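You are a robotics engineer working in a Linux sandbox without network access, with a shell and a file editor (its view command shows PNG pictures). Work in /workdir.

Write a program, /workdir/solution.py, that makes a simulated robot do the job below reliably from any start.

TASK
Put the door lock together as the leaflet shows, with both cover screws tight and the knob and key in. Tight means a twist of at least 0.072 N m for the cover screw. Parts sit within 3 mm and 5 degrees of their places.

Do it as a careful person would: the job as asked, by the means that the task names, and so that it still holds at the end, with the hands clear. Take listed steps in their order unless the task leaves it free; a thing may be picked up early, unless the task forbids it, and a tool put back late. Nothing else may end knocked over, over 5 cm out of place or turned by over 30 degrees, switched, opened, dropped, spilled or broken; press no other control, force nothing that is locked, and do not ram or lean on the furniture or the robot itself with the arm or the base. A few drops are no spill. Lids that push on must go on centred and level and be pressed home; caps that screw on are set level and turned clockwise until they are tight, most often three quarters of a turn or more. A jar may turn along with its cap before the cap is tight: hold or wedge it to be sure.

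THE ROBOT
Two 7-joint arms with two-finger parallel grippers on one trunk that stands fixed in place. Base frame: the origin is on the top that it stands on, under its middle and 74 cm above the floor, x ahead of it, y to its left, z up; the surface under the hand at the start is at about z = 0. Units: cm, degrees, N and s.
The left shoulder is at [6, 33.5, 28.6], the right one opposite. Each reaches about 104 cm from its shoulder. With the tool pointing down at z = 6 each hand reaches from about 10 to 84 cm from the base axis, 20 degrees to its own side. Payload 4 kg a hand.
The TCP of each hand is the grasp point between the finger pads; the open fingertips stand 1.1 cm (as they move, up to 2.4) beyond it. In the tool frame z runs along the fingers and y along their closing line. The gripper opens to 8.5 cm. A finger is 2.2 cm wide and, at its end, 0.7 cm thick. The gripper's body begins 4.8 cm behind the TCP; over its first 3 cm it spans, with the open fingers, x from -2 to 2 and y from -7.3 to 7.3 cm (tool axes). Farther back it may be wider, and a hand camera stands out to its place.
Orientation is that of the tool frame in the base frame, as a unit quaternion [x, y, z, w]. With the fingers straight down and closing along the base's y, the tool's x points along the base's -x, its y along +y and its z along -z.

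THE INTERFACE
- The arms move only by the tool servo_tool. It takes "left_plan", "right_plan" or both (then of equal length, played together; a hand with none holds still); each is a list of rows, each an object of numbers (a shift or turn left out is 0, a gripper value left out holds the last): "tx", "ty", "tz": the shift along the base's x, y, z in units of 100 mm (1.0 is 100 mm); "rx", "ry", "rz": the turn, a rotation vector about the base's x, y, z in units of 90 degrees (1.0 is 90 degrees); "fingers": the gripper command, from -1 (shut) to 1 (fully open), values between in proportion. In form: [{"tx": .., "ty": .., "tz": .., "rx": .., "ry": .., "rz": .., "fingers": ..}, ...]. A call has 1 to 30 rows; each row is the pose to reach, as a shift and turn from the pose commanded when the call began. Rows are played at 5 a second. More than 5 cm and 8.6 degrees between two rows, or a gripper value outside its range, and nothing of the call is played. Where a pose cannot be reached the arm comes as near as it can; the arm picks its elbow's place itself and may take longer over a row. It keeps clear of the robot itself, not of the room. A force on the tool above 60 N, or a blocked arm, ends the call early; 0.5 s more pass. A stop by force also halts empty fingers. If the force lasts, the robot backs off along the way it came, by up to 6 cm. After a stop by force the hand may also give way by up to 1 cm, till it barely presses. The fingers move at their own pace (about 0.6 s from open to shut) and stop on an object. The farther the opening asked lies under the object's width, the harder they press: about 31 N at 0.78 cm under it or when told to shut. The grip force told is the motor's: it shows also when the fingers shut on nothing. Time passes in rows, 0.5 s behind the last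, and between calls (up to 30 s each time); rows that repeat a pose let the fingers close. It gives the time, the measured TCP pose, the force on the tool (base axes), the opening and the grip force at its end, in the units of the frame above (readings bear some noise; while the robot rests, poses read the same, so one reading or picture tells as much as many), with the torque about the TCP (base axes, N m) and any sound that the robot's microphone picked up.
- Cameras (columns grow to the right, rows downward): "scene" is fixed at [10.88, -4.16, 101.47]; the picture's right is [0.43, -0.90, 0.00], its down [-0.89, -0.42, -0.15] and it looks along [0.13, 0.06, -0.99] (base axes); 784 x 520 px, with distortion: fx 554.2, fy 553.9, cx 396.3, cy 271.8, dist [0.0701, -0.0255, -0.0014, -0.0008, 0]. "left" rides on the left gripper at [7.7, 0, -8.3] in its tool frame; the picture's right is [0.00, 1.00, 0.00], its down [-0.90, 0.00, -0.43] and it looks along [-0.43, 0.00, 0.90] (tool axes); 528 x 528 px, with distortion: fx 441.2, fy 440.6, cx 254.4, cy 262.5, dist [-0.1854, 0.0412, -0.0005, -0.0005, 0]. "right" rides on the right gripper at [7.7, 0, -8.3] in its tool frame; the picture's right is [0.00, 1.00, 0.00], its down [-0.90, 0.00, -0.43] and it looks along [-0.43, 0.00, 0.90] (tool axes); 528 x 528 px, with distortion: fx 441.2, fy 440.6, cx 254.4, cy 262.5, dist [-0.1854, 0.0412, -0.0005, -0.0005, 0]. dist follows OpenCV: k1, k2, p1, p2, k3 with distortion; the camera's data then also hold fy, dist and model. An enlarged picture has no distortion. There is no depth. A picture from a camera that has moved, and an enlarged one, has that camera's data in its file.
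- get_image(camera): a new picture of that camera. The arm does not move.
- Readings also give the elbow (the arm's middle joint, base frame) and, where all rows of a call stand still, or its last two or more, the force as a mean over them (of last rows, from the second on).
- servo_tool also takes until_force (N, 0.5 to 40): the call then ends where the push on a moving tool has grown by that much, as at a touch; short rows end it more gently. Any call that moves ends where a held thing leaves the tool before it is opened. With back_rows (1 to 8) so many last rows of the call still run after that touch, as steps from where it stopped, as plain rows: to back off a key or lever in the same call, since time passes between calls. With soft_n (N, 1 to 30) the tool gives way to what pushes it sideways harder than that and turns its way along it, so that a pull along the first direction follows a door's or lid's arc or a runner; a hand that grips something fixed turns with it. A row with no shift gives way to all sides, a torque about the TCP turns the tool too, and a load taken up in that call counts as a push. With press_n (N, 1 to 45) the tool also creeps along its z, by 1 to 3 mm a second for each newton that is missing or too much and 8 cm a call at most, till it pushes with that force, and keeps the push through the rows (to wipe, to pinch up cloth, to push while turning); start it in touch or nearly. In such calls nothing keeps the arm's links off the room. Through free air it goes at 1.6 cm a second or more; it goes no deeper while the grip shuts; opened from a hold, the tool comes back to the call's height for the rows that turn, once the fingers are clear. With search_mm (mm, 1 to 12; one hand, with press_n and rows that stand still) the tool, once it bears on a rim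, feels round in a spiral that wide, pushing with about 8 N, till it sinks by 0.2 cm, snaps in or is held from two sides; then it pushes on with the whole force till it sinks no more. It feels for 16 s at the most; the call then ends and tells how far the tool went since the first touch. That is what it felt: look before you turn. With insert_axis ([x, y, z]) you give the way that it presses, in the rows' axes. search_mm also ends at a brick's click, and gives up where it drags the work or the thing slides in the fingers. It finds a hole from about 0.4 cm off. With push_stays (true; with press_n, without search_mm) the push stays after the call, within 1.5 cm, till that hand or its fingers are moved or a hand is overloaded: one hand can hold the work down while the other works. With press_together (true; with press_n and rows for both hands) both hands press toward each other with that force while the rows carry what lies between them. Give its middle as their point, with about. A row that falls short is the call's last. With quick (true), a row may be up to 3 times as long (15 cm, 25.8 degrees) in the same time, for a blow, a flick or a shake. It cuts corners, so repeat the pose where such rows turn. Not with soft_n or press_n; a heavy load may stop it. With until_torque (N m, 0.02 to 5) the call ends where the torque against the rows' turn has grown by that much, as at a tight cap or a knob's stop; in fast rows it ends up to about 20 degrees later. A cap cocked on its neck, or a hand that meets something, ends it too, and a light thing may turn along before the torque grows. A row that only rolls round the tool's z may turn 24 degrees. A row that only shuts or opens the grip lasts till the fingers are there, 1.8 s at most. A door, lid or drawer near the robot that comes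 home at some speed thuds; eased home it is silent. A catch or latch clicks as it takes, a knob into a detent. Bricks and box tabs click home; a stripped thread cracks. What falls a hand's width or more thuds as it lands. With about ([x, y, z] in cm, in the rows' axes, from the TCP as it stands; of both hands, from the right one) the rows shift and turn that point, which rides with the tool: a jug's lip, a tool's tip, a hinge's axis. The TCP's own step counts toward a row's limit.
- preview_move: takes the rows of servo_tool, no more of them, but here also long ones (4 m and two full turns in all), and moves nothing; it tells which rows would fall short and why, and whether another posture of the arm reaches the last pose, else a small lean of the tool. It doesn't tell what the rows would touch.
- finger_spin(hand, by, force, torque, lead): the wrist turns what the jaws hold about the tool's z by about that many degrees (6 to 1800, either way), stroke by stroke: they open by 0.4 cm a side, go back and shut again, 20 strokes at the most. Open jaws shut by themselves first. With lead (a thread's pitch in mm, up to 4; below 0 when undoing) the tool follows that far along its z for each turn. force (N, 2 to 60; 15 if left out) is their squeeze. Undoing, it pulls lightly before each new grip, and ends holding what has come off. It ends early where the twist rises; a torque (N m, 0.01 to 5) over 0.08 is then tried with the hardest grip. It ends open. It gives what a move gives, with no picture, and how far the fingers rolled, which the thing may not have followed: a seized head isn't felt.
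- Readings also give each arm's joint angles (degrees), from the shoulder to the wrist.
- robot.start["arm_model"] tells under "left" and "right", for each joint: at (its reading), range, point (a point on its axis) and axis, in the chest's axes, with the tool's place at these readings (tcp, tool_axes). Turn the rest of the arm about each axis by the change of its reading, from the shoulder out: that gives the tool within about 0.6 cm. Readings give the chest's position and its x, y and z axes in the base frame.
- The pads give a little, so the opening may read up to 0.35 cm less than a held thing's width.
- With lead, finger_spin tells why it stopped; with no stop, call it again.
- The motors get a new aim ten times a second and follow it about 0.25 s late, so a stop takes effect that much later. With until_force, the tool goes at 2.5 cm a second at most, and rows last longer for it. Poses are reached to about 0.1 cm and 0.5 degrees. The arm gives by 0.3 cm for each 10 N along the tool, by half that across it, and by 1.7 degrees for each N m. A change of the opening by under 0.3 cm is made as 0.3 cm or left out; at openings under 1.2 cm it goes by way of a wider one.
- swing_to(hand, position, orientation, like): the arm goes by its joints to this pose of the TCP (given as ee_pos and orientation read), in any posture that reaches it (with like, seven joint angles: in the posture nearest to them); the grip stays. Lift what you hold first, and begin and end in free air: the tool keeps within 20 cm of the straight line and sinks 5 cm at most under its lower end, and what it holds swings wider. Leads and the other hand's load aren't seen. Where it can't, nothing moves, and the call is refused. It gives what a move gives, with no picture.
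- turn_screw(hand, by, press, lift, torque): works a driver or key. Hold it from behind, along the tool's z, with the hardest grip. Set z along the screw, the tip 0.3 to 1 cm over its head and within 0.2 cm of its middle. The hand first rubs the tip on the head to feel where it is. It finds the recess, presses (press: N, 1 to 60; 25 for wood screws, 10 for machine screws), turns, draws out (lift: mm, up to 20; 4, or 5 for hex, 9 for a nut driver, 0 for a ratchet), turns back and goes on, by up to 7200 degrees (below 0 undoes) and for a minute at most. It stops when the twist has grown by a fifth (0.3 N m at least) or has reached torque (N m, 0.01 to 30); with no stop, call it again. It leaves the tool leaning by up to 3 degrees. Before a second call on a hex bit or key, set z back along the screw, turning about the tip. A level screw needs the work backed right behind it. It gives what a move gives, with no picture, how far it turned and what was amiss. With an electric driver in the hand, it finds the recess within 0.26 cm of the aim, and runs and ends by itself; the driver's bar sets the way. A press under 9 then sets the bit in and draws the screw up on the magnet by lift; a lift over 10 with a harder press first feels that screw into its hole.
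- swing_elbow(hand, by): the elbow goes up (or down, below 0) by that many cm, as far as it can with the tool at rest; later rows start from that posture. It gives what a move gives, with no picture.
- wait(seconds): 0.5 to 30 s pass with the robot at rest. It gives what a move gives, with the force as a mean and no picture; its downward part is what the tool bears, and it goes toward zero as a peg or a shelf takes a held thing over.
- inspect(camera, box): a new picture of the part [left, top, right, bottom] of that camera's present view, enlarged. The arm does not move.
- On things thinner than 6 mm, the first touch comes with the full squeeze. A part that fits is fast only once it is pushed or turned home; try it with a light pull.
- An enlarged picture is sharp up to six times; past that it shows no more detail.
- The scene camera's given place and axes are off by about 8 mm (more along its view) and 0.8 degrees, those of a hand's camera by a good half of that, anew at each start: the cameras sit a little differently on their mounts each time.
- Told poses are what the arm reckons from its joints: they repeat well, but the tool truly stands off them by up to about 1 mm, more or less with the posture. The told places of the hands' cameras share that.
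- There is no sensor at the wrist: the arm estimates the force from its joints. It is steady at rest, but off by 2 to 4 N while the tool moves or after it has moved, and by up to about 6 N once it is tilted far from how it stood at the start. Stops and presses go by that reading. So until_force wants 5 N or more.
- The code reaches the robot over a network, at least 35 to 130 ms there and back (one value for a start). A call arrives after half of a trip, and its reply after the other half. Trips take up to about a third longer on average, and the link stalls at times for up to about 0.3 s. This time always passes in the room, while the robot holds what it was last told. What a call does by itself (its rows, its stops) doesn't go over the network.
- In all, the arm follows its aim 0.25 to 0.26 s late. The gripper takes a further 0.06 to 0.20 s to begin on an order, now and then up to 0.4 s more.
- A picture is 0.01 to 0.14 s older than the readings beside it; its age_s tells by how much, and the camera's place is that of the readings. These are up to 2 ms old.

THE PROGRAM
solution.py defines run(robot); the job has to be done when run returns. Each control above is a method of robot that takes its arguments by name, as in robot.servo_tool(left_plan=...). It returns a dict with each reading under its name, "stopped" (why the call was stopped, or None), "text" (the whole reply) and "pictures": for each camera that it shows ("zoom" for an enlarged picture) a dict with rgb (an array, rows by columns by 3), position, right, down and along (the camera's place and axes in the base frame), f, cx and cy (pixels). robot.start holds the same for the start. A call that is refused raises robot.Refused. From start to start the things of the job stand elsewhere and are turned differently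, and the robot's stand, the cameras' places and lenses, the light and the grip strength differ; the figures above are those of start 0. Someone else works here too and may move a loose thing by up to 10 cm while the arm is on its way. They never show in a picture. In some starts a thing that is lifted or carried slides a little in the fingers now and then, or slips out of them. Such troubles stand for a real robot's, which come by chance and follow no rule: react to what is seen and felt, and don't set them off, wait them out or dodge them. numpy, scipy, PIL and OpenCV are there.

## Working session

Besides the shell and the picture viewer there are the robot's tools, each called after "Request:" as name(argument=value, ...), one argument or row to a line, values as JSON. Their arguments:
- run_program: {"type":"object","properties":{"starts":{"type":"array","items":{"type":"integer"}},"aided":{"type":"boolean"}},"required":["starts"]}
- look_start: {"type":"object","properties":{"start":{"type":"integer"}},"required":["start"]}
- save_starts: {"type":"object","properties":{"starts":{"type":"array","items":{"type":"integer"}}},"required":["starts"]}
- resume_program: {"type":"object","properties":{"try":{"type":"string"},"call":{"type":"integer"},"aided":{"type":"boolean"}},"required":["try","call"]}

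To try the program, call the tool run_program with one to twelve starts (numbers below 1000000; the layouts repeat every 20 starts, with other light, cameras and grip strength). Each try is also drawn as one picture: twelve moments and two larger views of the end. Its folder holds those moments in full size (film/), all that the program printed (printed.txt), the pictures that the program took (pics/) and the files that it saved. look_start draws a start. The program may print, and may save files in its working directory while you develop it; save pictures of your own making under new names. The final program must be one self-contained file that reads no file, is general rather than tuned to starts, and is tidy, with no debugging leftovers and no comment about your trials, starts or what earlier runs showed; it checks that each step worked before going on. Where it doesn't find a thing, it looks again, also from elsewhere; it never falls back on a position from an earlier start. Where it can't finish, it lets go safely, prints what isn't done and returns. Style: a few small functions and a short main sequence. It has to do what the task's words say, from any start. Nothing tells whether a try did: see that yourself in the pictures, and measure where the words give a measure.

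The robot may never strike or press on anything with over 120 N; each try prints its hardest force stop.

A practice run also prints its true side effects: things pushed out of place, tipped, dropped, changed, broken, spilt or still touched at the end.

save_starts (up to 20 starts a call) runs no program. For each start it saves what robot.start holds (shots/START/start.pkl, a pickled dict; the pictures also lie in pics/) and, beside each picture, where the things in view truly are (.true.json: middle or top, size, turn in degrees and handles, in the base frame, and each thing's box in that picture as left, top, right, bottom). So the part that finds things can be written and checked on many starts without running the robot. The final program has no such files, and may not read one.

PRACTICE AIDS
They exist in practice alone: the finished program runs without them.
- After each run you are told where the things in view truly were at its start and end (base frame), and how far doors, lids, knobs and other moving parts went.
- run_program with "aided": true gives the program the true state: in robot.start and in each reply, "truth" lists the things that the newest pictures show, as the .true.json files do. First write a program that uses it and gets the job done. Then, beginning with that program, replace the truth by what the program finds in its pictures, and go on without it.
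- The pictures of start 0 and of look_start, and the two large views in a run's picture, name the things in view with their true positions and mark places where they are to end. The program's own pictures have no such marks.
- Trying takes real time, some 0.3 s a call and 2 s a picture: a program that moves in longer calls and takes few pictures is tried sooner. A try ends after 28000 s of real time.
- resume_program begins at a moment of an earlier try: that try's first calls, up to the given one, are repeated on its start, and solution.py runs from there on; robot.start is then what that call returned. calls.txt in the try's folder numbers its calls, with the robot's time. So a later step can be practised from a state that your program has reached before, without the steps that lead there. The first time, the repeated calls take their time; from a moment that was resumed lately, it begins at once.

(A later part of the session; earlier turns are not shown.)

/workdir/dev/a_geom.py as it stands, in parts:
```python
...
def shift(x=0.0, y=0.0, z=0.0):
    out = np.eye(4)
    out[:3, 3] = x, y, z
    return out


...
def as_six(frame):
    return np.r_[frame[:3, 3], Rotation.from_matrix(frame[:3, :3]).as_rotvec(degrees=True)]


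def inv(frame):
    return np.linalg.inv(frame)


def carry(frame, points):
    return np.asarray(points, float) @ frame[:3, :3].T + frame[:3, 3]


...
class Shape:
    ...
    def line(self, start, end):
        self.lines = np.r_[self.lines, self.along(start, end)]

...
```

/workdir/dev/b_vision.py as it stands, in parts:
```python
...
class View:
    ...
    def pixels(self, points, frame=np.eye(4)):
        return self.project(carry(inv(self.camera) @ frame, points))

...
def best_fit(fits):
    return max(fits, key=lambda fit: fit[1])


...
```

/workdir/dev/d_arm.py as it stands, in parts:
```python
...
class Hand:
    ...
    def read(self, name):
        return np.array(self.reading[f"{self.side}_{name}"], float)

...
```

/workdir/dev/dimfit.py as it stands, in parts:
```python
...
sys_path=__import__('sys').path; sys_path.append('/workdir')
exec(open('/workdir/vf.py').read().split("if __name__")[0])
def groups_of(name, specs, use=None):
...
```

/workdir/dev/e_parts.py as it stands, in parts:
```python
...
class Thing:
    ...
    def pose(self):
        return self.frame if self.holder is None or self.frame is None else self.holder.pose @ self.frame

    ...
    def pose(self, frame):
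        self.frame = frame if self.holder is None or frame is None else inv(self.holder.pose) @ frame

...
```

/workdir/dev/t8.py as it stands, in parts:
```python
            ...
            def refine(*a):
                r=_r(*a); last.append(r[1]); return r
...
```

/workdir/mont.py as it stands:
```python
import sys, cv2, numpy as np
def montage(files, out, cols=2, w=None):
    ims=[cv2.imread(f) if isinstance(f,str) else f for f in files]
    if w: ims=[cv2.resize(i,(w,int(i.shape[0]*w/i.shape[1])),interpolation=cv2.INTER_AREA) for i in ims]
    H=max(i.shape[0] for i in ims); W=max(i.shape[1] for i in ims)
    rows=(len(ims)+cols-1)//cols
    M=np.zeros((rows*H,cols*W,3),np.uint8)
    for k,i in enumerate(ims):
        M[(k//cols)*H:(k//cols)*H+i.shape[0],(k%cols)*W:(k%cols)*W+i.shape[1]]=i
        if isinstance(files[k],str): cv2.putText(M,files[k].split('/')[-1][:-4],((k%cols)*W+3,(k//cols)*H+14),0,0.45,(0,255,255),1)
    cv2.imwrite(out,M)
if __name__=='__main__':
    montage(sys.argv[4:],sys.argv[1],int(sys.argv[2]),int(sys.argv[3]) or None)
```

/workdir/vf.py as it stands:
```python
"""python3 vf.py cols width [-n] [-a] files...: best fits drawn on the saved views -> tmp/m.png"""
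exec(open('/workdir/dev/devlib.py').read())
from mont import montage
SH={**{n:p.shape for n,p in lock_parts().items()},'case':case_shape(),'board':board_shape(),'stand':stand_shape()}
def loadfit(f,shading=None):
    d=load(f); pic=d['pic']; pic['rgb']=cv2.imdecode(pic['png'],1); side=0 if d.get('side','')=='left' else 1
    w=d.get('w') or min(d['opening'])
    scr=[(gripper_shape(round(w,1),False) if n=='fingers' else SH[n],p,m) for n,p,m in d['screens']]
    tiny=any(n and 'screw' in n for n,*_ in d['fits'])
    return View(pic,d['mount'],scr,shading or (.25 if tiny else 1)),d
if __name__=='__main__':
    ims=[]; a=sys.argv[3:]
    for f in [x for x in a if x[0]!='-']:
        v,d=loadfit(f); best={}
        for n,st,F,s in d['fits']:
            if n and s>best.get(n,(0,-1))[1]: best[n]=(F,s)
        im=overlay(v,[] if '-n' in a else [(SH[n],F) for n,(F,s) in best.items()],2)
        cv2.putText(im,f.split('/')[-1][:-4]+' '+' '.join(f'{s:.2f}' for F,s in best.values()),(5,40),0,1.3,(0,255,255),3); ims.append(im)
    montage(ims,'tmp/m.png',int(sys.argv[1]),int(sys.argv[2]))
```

Request:
run_program(
  starts=[6,2],
  aided=true,
)

```text
start 6: the program ran to its end; ended at 508 s after 305 calls; force stops 0; side effects: lock latch is still touched; picture: runs/013_start6/film.png
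truly, at the start (base frame, cm): dead bolt middle [21.5, 12.3, 1.9], turned 177.0 degrees; lock lever middle [26.0, 26.2, 2.0], turned -90.0 degrees; lock lever middle [32.2, 26.2, 2.0], turned -90.0 degrees; lock lever middle [38.4, 26.2, 2.0], turned -90.0 degrees; latch follower middle [38.6, 17.0, 2.2], turned -39.0 degrees; spring latch middle [47.2, 14.2, 1.9], turned -73.0 degrees; lock cover middle [28.0, -26.0, 2.9], turned -90.0 degrees; door knob middle [45.5, -15.6, 4.8], turned -5.0 degrees; door key middle [47.7, -2.5, 4.8], turned -90.0 degrees; cover screw middle [48.5, -22.8, 1.3], turned -79.0 degrees; cover screw middle [51.7, -0.6, 1.3], turned 41.0 degrees; electric cross screwdriver middle [46.9, -31.5, 16.9], turned -90.0 degrees; way bar (green end pushed in: it drives in; red: o middle [46.4, -31.5, 11.8], slid to 0.5 (shut -0.5, open 0.5); lock leaflet middle [63.7, -6.5, 13.3], turned -90.0 degrees; lock work board middle [36.5, -6.5, 2.3], turned -90.0 degrees; lock case middle [34.0, -6.5, 2.5], turned -90.0 degrees
truly, at the end (base frame, cm): dead bolt middle [31.6, -2.5, 2.3], turned -90.0 degrees; lock lever middle [31.5, -4.9, 2.6], turned -90.0 degrees; lock lever middle [31.5, -4.8, 2.3], turned -90.0 degrees; lock lever middle [31.5, -4.9, 2.0], turned -90.0 degrees; latch follower middle [36.3, -9.3, 2.3], turned -91.0 degrees; spring latch middle [36.4, -4.2, 4.6], turned -90.0 degrees; lock cover middle [28.0, -26.0, 2.9], turned -90.0 degrees; door knob middle [45.5, -15.6, 4.8], turned -5.0 degrees; door key middle [47.7, -2.5, 4.8], turned -90.0 degrees; cover screw middle [48.5, -22.8, 1.3], turned -79.0 degrees; lock case middle [33.9, -6.5, 2.5], turned -90.0 degrees; lock work board middle [36.5, -6.5, 2.3], turned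 -90.0 degrees; electric cross screwdriver middle [46.9, -31.5, 16.9], turned -90.0 degrees; way bar (green end pushed in: it drives in; red: o middle [46.4, -31.5, 11.8], slid to 0.5 (shut -0.5, open 0.5); lock leaflet middle [63.7, -6.5, 13.3], turned -90.0 degrees; electric cross screwdriver shaft middle [47.0, -31.5, 6.5], turned to -0.0 degrees (shut 0.0, open 360.0)
truly, parts that move: way bar (green end pushed in: it drives in; red: o slides from -5 (shut) to 5 (open) mm: 5 at the start, 5 to 5 on the way, 5 at the end; electric cross screwdriver shaft turns from 0 (shut) to 360 (open) degrees: -0 at the start, -0 to -0 on the way, -0 at the end
unfinished the latch does not go in

start 2: the program crashed; ended at 324 s after 186 calls; force stops 0; side effects: none; picture: runs/013_start2/film.png
truly, at the start (base frame, cm): dead bolt middle [25.6, 14.7, 1.9], turned -130.0 degrees; lock lever middle [26.0, 31.2, 2.0], turned -90.0 degrees; lock lever middle [32.2, 31.2, 2.0], turned -90.0 degrees; lock lever middle [38.4, 31.2, 2.0], turned -90.0 degrees; latch follower middle [47.8, 29.4, 2.2], turned -110.0 degrees; spring latch middle [47.5, 18.5, 1.9], turned -90.0 degrees; lock cover middle [28.0, -21.0, 2.9], turned -90.0 degrees; door knob middle [36.8, 14.1, 4.8], turned 166.0 degrees; door key middle [47.7, 2.5, 4.8], turned -90.0 degrees; cover screw middle [51.2, -11.6, 1.3], turned 86.0 degrees; cover screw middle [47.9, -11.9, 1.3], turned -117.0 degrees; electric cross screwdriver middle [46.9, -26.5, 16.9], turned -90.0 degrees; way bar (green end pushed in: it drives in; red: o middle [46.4, -26.5, 11.8], slid to 0.5 (shut -0.5, open 0.5); lock case middle [34.0, -1.5, 2.5], turned -90.0 degrees; lock work board middle [36.5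, -1.5, 2.3], turned -90.0 degrees; electric cross screwdriver shaft middle [47.0, -26.5, 6.5], turned to 0.0 degrees (shut 0.0, open 360.0)
truly, at the end (base frame, cm): dead bolt middle [31.6, 2.6, 2.3], turned -90.0 degrees; lock lever middle [26.0, 31.2, 2.0], turned -90.0 degrees; lock lever middle [31.6, 0.2, 2.3], turned -90.0 degrees; lock lever middle [31.6, 0.2, 2.0], turned -90.0 degrees; latch follower middle [47.8, 29.4, 2.2], turned -110.0 degrees; spring latch middle [47.5, 18.5, 1.9], turned -90.0 degrees; lock cover middle [28.0, -21.0, 2.9], turned -90.0 degrees; door knob middle [36.8, 14.1, 4.8], turned 166.0 degrees; door key middle [47.7, 2.5, 4.8], turned -90.0 degrees; cover screw middle [51.2, -11.6, 1.3], turned 86.0 degrees; cover screw middle [47.9, -11.9, 1.3], turned -117.0 degrees; lock case middle [34.0, -1.5, 2.5], turned -90.0 degrees; lock work board middle [36.5, -1.5, 2.3], turned -90.0 degrees; electric cross screwdriver middle [46.9, -26.5, 16.9], turned -90.0 degrees; lock leaflet middle [63.7, -1.5, 13.3], turned -90.0 degrees; tool block middle [47.0, -26.5, 4.5], turned -90.0 degrees
truly, parts that move: way bar (green end pushed in: it drives in; red: o slides from -5 (shut) to 5 (open) mm: 5 at the start, 5 to 5 on the way, 5 at the end; electric cross screwdriver shaft turns from 0 (shut) to 360 (open) degrees: 0 at the start, 0 to 0 on the way, 0 at the end
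Traceback (most recent call last):
  File "solution.py", line 1303, in run
    f()
    ~^^
  File "solution.py", line 1299, in <lambda>
    steps = [('ready', lambda: prepare(b))] + [(n.replace(' ', ''), lambda n=n: fit(b, b.parts[n])) for n in list(b.parts)[:7] + ['knob', 'key']]
                                                                                ~~~^^^^^^^^^^^^^^^
  File "solution.py", line 1197, in fit
    if pick(bench, part, part.seats()):
       ~~~~^^^^^^^^^^^^^^^^^^^^^^^^^^^
  File "solution.py", line 1227, in new
    r = old(*a, **k); after(r, *a, **k); return r
  File "solution.py", line 1087, in pick
    bench.travel(hand, raised(grip, clear + 5), opening)
    ~~~~~~~~~~~~^^^^^^^^^^^^^^^^^^^^^^^^^^^^^^^^^^^^^^^^
  File "solution.py", line 1227, in new
    r = old(*a, **k); after(r, *a, **k); return r
  File "solution.py", line 904, in travel
    hand.swing(raised(target, max(0, HIGH - target[2, 3])))
    ~~~~~~~~~~^^^^^^^^^^^^^^^^^^^^^^^^^^^^^^^^^^^^^^^^^^^^^
  File "solution.py", line 697, in swing
    self.reading = self.robot.swing_to(hand=self.side, position=target[:3, 3].tolist(),
                   ~~~~~~~~~~~~~~~~~~~^^^^^^^^^^^^^^^^^^^^^^^^^^^^^^^^^^^^^^^^^^^^^^^^^
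  File "solution.py", line 1216, in g
    r = f(**a); Counter.t = r.get('t', Counter.t); Counter.last = r
Refused: it found no way there; nothing moved
```

```bash
cd /workdir && sed -n '/lever2/,$p' runs/013_start6/log.txt | grep -v ' reg' | cut -c1-150 | head -52; tail -3 runs/013_start2/log.txt; grep -c . runs/013_start2/log.txt; grep 'travel\|STOP\|NO' runs/013_start2/log.txt | cut -c1-150
```

```text
[170] ===== lever2 t 320.3
[170] PLAN lever 3 right [270.    0.    3.8]
[174] examine lever 3 r 0.80 0.79 -7.95 31.06 0.81 | 0.0 -0.0 -0.2 
[176] examine lever 3 r 0.80 0.80 -7.94 31.04 0.83 | 0.0 -0.0 -0.2 
[178] lower 1.04 True went [ 0.06 -0.07 -1.07] F [1.  0.3 0.8]
[179] pick True w [2.69, 2.21]
[182] measure 0.69 (20: 0.76) 0.26 hand -0.02 0.01 -0.00 | -0.1 0.6 -0.1  off -0.01 0.02 3.23 | -0.0 0.6 -0.4 w 2.21 
[186] measure 0.78 0.78 hand 0.03 -0.05 0.02 | -0.1 0.2 -0.0  off -0.02 -0.04 1.69 | 0.1 0.1 0.1 w 2.21 
[189] lower 1.48 True went [-0.03 -0.03 -1.51] F [0.  0.1 1.1]
[191] measure 0.70 (20: 0.78) 0.48 hand -0.03 0.01 0.00 | 0.2 0.2 -0.0  off -0.02 0.01 0.20 | 0.3 0.3 0.1 w 2.21 
[195] examine lever 3 r 0.68 (17: 0.80) 0.49 -2.37 0.27 1.89 | -5.5 -8.2 0.3 
[195] PLAN lever 3 left [90.8  0.   2.9]
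[201] examine lever 3 l 0.78 0.76 -2.44 -0.01 1.44 | 0.0 -0.0 0.1 
[203] examine lever 3 l 0.80 0.79 -2.40 0.01 1.46 | 0.0 -0.0 -0.0 
[205] lower 1.89 True went [-0.01  0.03 -1.86] F [-0.1  0.2  1.1]
[206] pick True w [2.21, 2.69]
[209] measure 0.73 0.72 hand 0.02 0.00 -0.03 | -0.2 0.1 0.3  off 0.08 -0.02 3.16 | -0.2 0.1 0.2 w 2.21 
[213] measure 0.73 0.73 hand 0.04 0.00 -0.02 | 0.3 0.5 -0.0  off 0.08 0.01 1.71 | 0.6 0.3 0.2 w 2.21 
[216] lower 1.48 True went [ 0.03 -0.02 -1.51] F [ 0.3 -1.7 -0.5]
[218] measure 0.62 0.81 hand -0.05 -0.02 0.02 | -0.1 0.1 0.1  off -0.04 -0.06 0.26 | -0.2 0.1 0.3 w 2.21 
[222] examine lever 3 l 0.76 0.68 -2.41 -0.18 1.40 | 0.0 -0.0 0.3 
[222] ===== lever3 t 386.3
[222] PLAN follower left [80.   0.   3.4]
[226] examine follower l 0.87 0.85 4.74 23.53 0.01 | 0.0 -0.0 51.1 
[228] examine follower l 0.87 0.87 4.73 23.50 0.01 | 0.0 -0.0 50.8 
[230] lower 2.01 True went [ 0.04 -0.02 -2.06] F [-0.5 -1.   2.4]
[231] pick True w [1.76, 2.69]
[234] measure 0.91 0.91 hand 0.02 -0.04 -0.03 | -0.6 -0.4 0.1  off -0.01 0.01 2.13 | -0.5 -0.7 -0.1 w 1.76 
[238] measure 0.92 0.92 hand 0.02 -0.03 0.01 | -0.1 -0.0 -0.2  off 0.07 -0.05 0.63 | -0.3 -0.3 -0.3 w 1.76 
[241] lower 0.57 True went [ 0.05 -0.04 -0.57] F [ 1.8 -0.4  0.9]
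[243] measure 0.91 0.91 hand -0.02 0.04 0.01 | -0.0 -0.0 0.3  off 0.00 -0.00 -0.00 | -0.0 0.1 0.4 w 1.76 
[247] examine follower l 0.85 0.85 2.42 -2.70 0.05 | 0.0 -0.0 0.4 
[247] ===== follower t 416.2
[247] PLAN latch right [107.6   0.    2.2]
[253] examine latch r 0.57 (32: 0.67) 0.23 14.45 17.08 0.14 | -2.9 22.6 -162.0 
[255] examine latch r 0.38 (32: 0.55) 0.17 14.45 17.08 0.14 | -2.9 22.6 -162.0 NO
[255] pick False w [2.24, 2.16]
[261] examine latch l 0.84 0.88 14.56 16.58 0.01 | 0.0 -0.0 17.2 
[261] PLAN latch left [107.4   0.    2.2]
[263] examine latch l 0.81 0.71 14.60 16.61 -0.24 | 1.9 -1.5 17.1 
[265] examine latch l 0.81 0.77 14.62 16.57 0.03 | 0.1 -0.0 17.3 
[267] lower 2.34 True went [-0.04  0.03 -2.43] F [ 0.5 -0.7  1.2]
[268] pick True w [0.67, 2.16]
[271] measure 0.86 0.86 hand -0.01 0.06 0.03 | -0.1 0.1 0.1  off -0.00 0.07 3.57 | 0.1 0.1 0.2 w 0.67 
[275] measure 0.83 0.83 hand 0.01 0.01 -0.02 | -0.0 -0.0 0.0  off -0.01 -0.11 2.24 | -0.3 -0.3 -0.3 w 0.67 
[278]   STOP servo_tool stopped in row 7 (left hand): the force on the tool changed by as much as was asked; the c
[278] lower 2.17 False went [ 0.06 -0.01 -0.88] F [-0.4 -1.8  0.8]
[280] measure 0.45 (20: 0.54) 0.43 hand 0.03 0.02 -0.03 | 0.5 -0.1 0.5  off 0.03 0.07 1.24 | 1.0 -0.4 0.7 w 0.67 
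[283] measure 0.47 (20: 0.57) 0.43 hand -0.01 -0.01 -0.00 | 0.2 -0.2 -0.0  off -0.01 0.10 2.10 | 0.7 -0.2 0.7 w 0.67 
[287] measure 0.48 (20: 0.57) 0.43 hand -0.00 0.00 -0.01 | 0.3 -0.2 -0.1  off 0.02 -0.04 2.19 | 0.6 -0.1 0.1 w 0.67 
[290]   STOP servo_tool stopped in row 7 (left hand): the force on the tool changed by as much as was asked; the c
[290] lower 2.17 False went [ 0.07  0.   -0.91] F [-2.8 -1.9 -1.5]
[184] examine lever 2 r 0.70 (32: 0.72) 0.69 -2.37 -0.00 1.16 | 0.0 0.0 0.3 
[184] ===== lever2 t 319.8
[184] PLAN lever 3 right [270.    0.    3.8]
78
[33] examine knob r 0.24 0.19 13.50 -4.50 0.30 | 0.0 0.0 -0.0 NO
[39] examine follower l 0.00 0.00 -7.88 33.42 0.00 | 0.0 0.0 -20.0 NO
[40] examine follower l 0.32 0.28 -1.74 30.25 0.00 | 0.0 0.0 160.0 NO
[41] examine follower l 0.44 0.44 3.53 15.87 0.00 | -0.0 -0.0 -130.0 NO
[44] examine latch l 0.29 (32: 0.45) 0.45 14.98 -5.16 0.00 | 0.0 0.0 180.0 NO
[45] examine latch l 0.50 (32: 0.50) 0.39 15.03 -5.81 0.00 | 0.0 0.0 3.2 NO
[48] examine screw 2 l 0.50 0.50 15.45 3.30 0.19 | 8.6 81.7 -9.9 NO
[61] examine screw 2 r 0.37 0.40 3.92 -14.59 0.19 | -0.0 82.0 0.0 NO
[67] examine screw 2 l 0.15 0.21 3.54 3.15 0.19 | -118.1 0.0 135.8 NO
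[68] examine screw 2 l 0.15 0.19 -0.71 2.97 0.19 | -51.0 70.2 58.6 NO
[74] examine screw 2 r 0.31 0.15 1.41 3.29 0.19 | -0.0 82.0 0.0 NO
[75] examine screw 2 r 0.36 0.48 -0.86 6.07 0.19 | 42.6 73.9 -49.0 NO
[80] examine screw 2 l 0.14 0.20 1.22 3.11 0.19 | 0.0 82.0 -0.0 NO
[81] examine screw 2 l 0.34 0.37 13.69 19.37 0.19 | -67.4 60.7 77.5 NO
[94] examine screw 2 r 0.23 0.21 20.99 -63.58 0.19 | -34.2 76.8 39.4 NO
[112]   STOP servo_tool stopped in row 5 (right hand): the force on the tool changed by as much as was asked; the 
[124]   STOP servo_tool stopped in row 11 (right hand): the force on the tool changed by as much as was asked; the
```

```bash
cd /workdir && grep latch runs/013_start6/log.txt | head -5; F=runs/013_start6/fits; python3 vf.py 2 760 $F/280_me0.pkl $F/279_rg0.pkl $F/265_ex0.pkl $F/275_me0.pkl
```

```text
[42] examine latch l 0.53 (32: 0.60) 0.59 14.43 16.63 -0.03 | -0.0 -0.0 -162.7 
[247] PLAN latch right [107.6   0.    2.2]
[253] examine latch r 0.57 (32: 0.67) 0.23 14.45 17.08 0.14 | -2.9 22.6 -162.0 
[255] examine latch r 0.38 (32: 0.55) 0.17 14.45 17.08 0.14 | -2.9 22.6 -162.0 NO
[261] examine latch l 0.84 0.88 14.56 16.58 0.01 | 0.0 -0.0 17.2 
```

View /workdir/tmp/m.png

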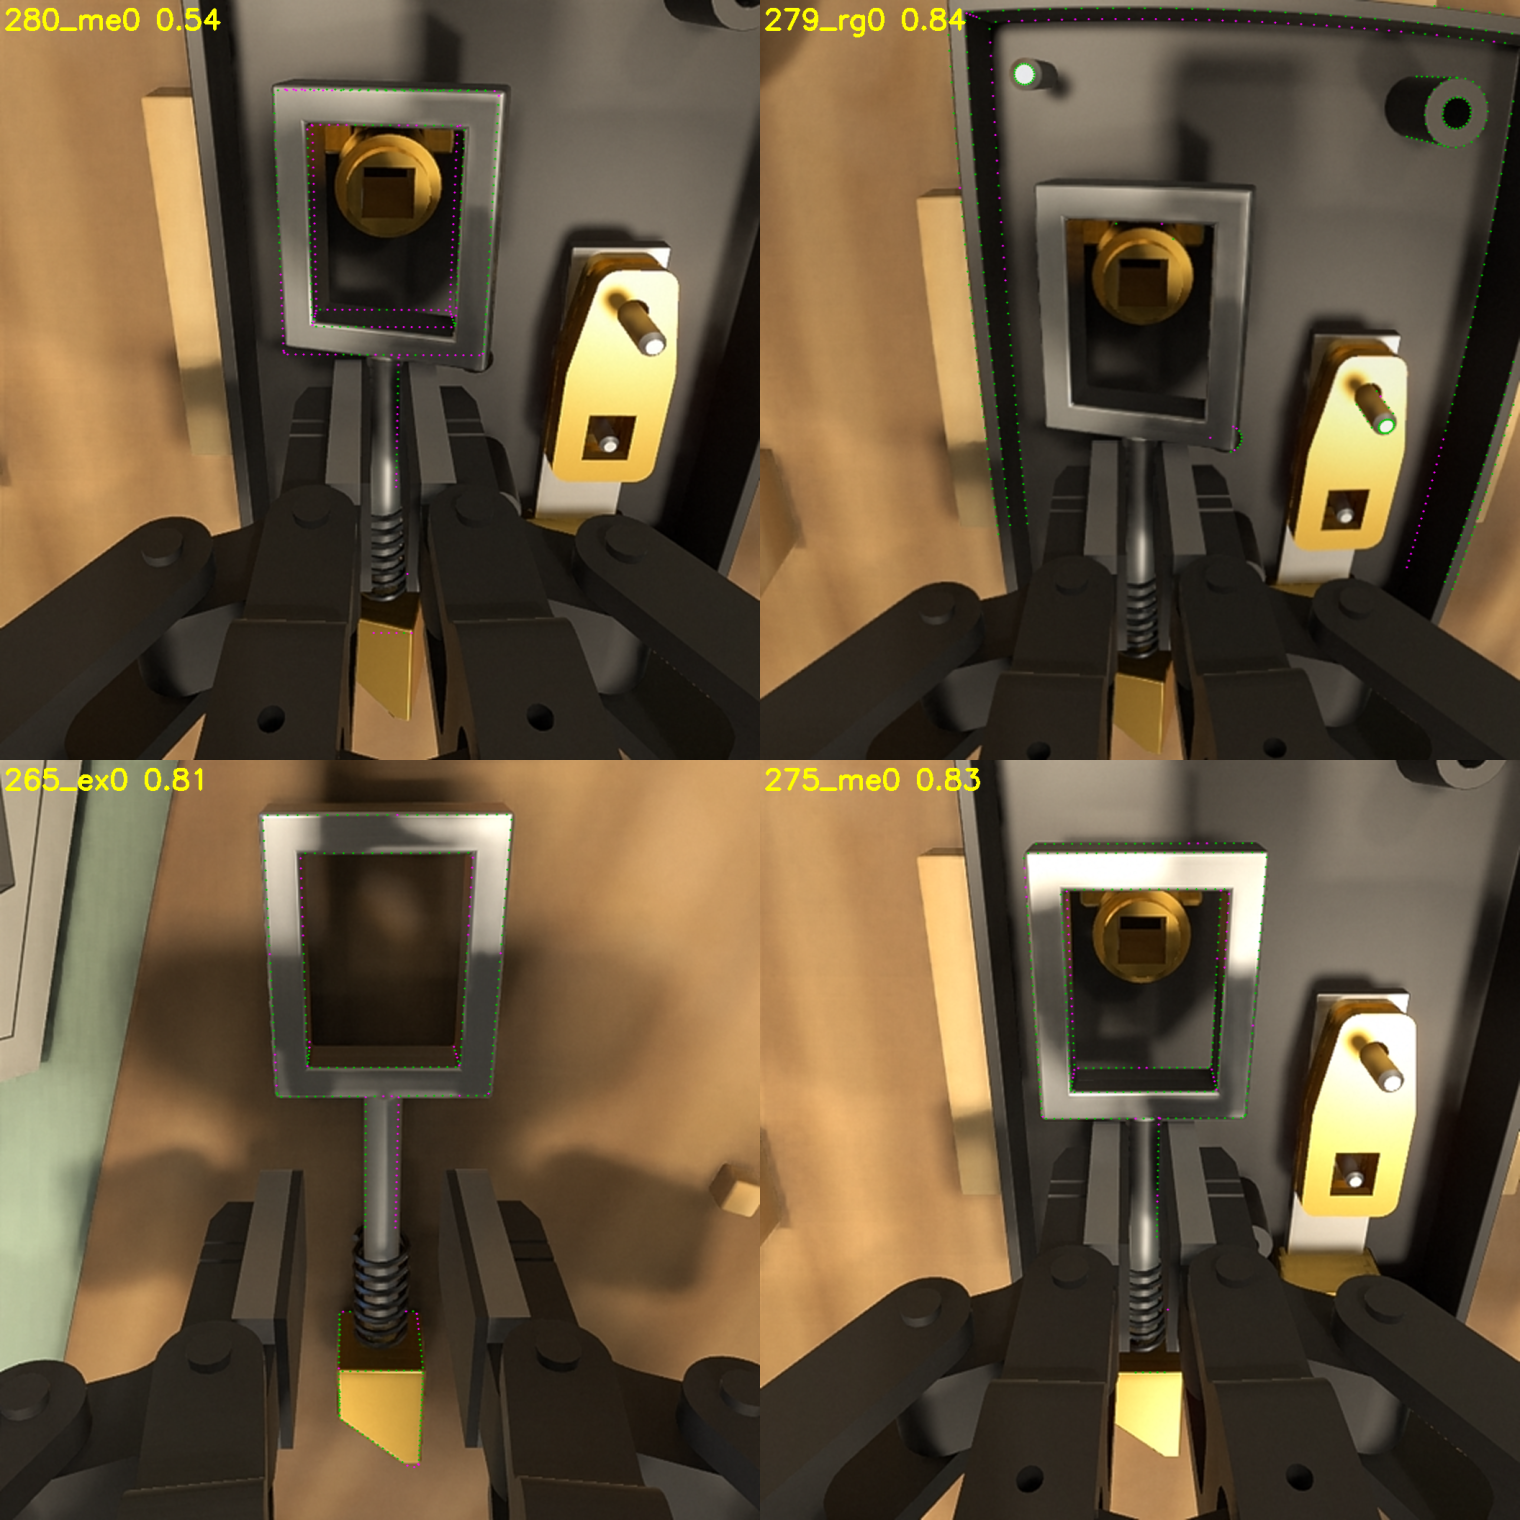

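```bash
cd /workdir && cat > dev/t12.py <<'EOF'
exec(open('/workdir/vf.py').read().split("if __name__")[0])
sh=SH['latch']; ims=[]
for f in ('275_me0','280_me0','287_me0'):
    v,d=loadfit(f'runs/013_start6/fits/{f}.pkl'); F0=d['fits'][0][2]
    F,s=best_fit(refine(sh,v,F0@shift(z=.55)@pose(pitch=p)@shift(z=-.55),(.1,.1,.06,2,10,2),.2) for p in range(-20,21,5))
    C=inv(d['case'])@F; print(f,round(s,2),as_six(C).round(2)); print(' head corners',carry(C,[(-.85,9.3,0),(.85,9.3,0)]).round(2).tolist(),'spring',carry(C,(0,5.7,.55)).round(2),'frame',carry(C,[(-1.33,-1.82,0),(1.33,-1.82,0)]).round(2).tolist())
EOF
python3 dev/t12.py; python3 - <<'EOF'
exec(open('/workdir/vf.py').read().split("if __name__")[0])
v,d=loadfit('/workdir/runs/013_start6/fits/261_ex0.pkl'); F=d['fits'][-1][2]
g=np.stack(np.meshgrid(np.arange(-3,12,.012),np.arange(-2.2,2.2,.012)),-1); P=np.dstack([g[...,1],g[...,0],np.full(g.shape[:2],.55)])
a=cv2.remap(v.rgb[...,::-1].copy(),v.pixels(P,F).astype(np.float32),None,cv2.INTER_CUBIC)
v,d=loadfit('/workdir/runs/013_start6/fits/263_ex0.pkl'); F=d['fits'][-1][2]
b=cv2.remap(v.rgb[...,::-1].copy(),v.pixels(P,F).astype(np.float32),None,cv2.INTER_CUBIC)
im=np.vstack([a,b])
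for y in np.arange(-2,12,1): x=int((y+3)/.012); cv2.line(im,(x,350),(x,385),(0,255,0),1); cv2.putText(im,str(y),(x+2,380),0,.5,(0,255,0))
cv2.imwrite('/workdir/tmp/m.png',im)
EOF
```

```text
275_me0 0.88 [ 2.36 -2.06  2.63 -0.27  1.58 -0.15]
 head corners [[1.53, 7.24, 2.61], [3.23, 7.24, 2.56]] spring [2.39 3.64 3.15] frame [[1.03, -3.88, 2.67], [3.69, -3.88, 2.6]]
280_me0 0.8 [ 2.21 -1.79  1.34  4.01 15.27  0.55]
 head corners [[1.39, 7.48, 2.22], [3.03, 7.51, 1.77]] spring [2.36 3.86 2.27] frame [[0.93, -3.63, 1.56], [3.5, -3.58, 0.87]]
287_me0 0.73 [ 2.19 -1.97  2.47  2.65 17.11  0.14]
 head corners [[1.42, 7.31, 3.15], [3.05, 7.32, 2.65]] spring [2.38 3.69 3.26] frame [[0.91, -3.8, 2.78], [3.46, -3.78, 2.0]]
```

```bash
cd /workdir && ls && ls dev && wc -l dev/*.py
```

```text
__pycache__
build.sh
dev
mont.py
pics
pk.py
rect.py
resume.txt
runs
shots
solution.py
start0
tmp
vf.py
a_geom.py
b_vision.py
c_shapes.py
cal1.py
cal2.py
d_arm.py
debug.py
devlib.py
dimfit.py
dims.py
e_parts.py
exp1.py
exp2.py
exp3.py
exp4.py
exp5.py
exp6.py
exp7.py
exp8.py
f_bench.py
fb.py
fit1.py
fit2.py
fit3.py
fit4.py
g_finding.py
h_handling.py
k1.py
lib0.py
ov1.py
t1.py
t10.py
t11.py
t12.py
t2.py
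t3.py
t4.py
t5.py
t6.py
t7.py
t8.py
t9.py
   192 dev/a_geom.py
   211 dev/b_vision.py
   163 dev/c_shapes.py
    17 dev/cal1.py
    31 dev/cal2.py
   173 dev/d_arm.py
    85 dev/debug.py
    89 dev/devlib.py
    28 dev/dimfit.py
    50 dev/dims.py
   104 dev/e_parts.py
    23 dev/exp1.py
    22 dev/exp2.py
    38 dev/exp3.py
    18 dev/exp4.py
    27 dev/exp5.py
    15 dev/exp6.py
    19 dev/exp7.py
    21 dev/exp8.py
    83 dev/f_bench.py
    11 dev/fb.py
    30 dev/fit1.py
    22 dev/fit2.py
    29 dev/fit3.py
    13 dev/fit4.py
   109 dev/g_finding.py
   169 dev/h_handling.py
    15 dev/k1.py
    42 dev/lib0.py
    17 dev/ov1.py
    10 dev/t1.py
    25 dev/t10.py
    25 dev/t11.py
     6 dev/t12.py
    25 dev/t2.py
    34 dev/t3.py
    16 dev/t4.py
    49 dev/t5.py
    12 dev/t6.py
    12 dev/t7.py
    28 dev/t8.py
    16 dev/t9.py
  2124 total
```

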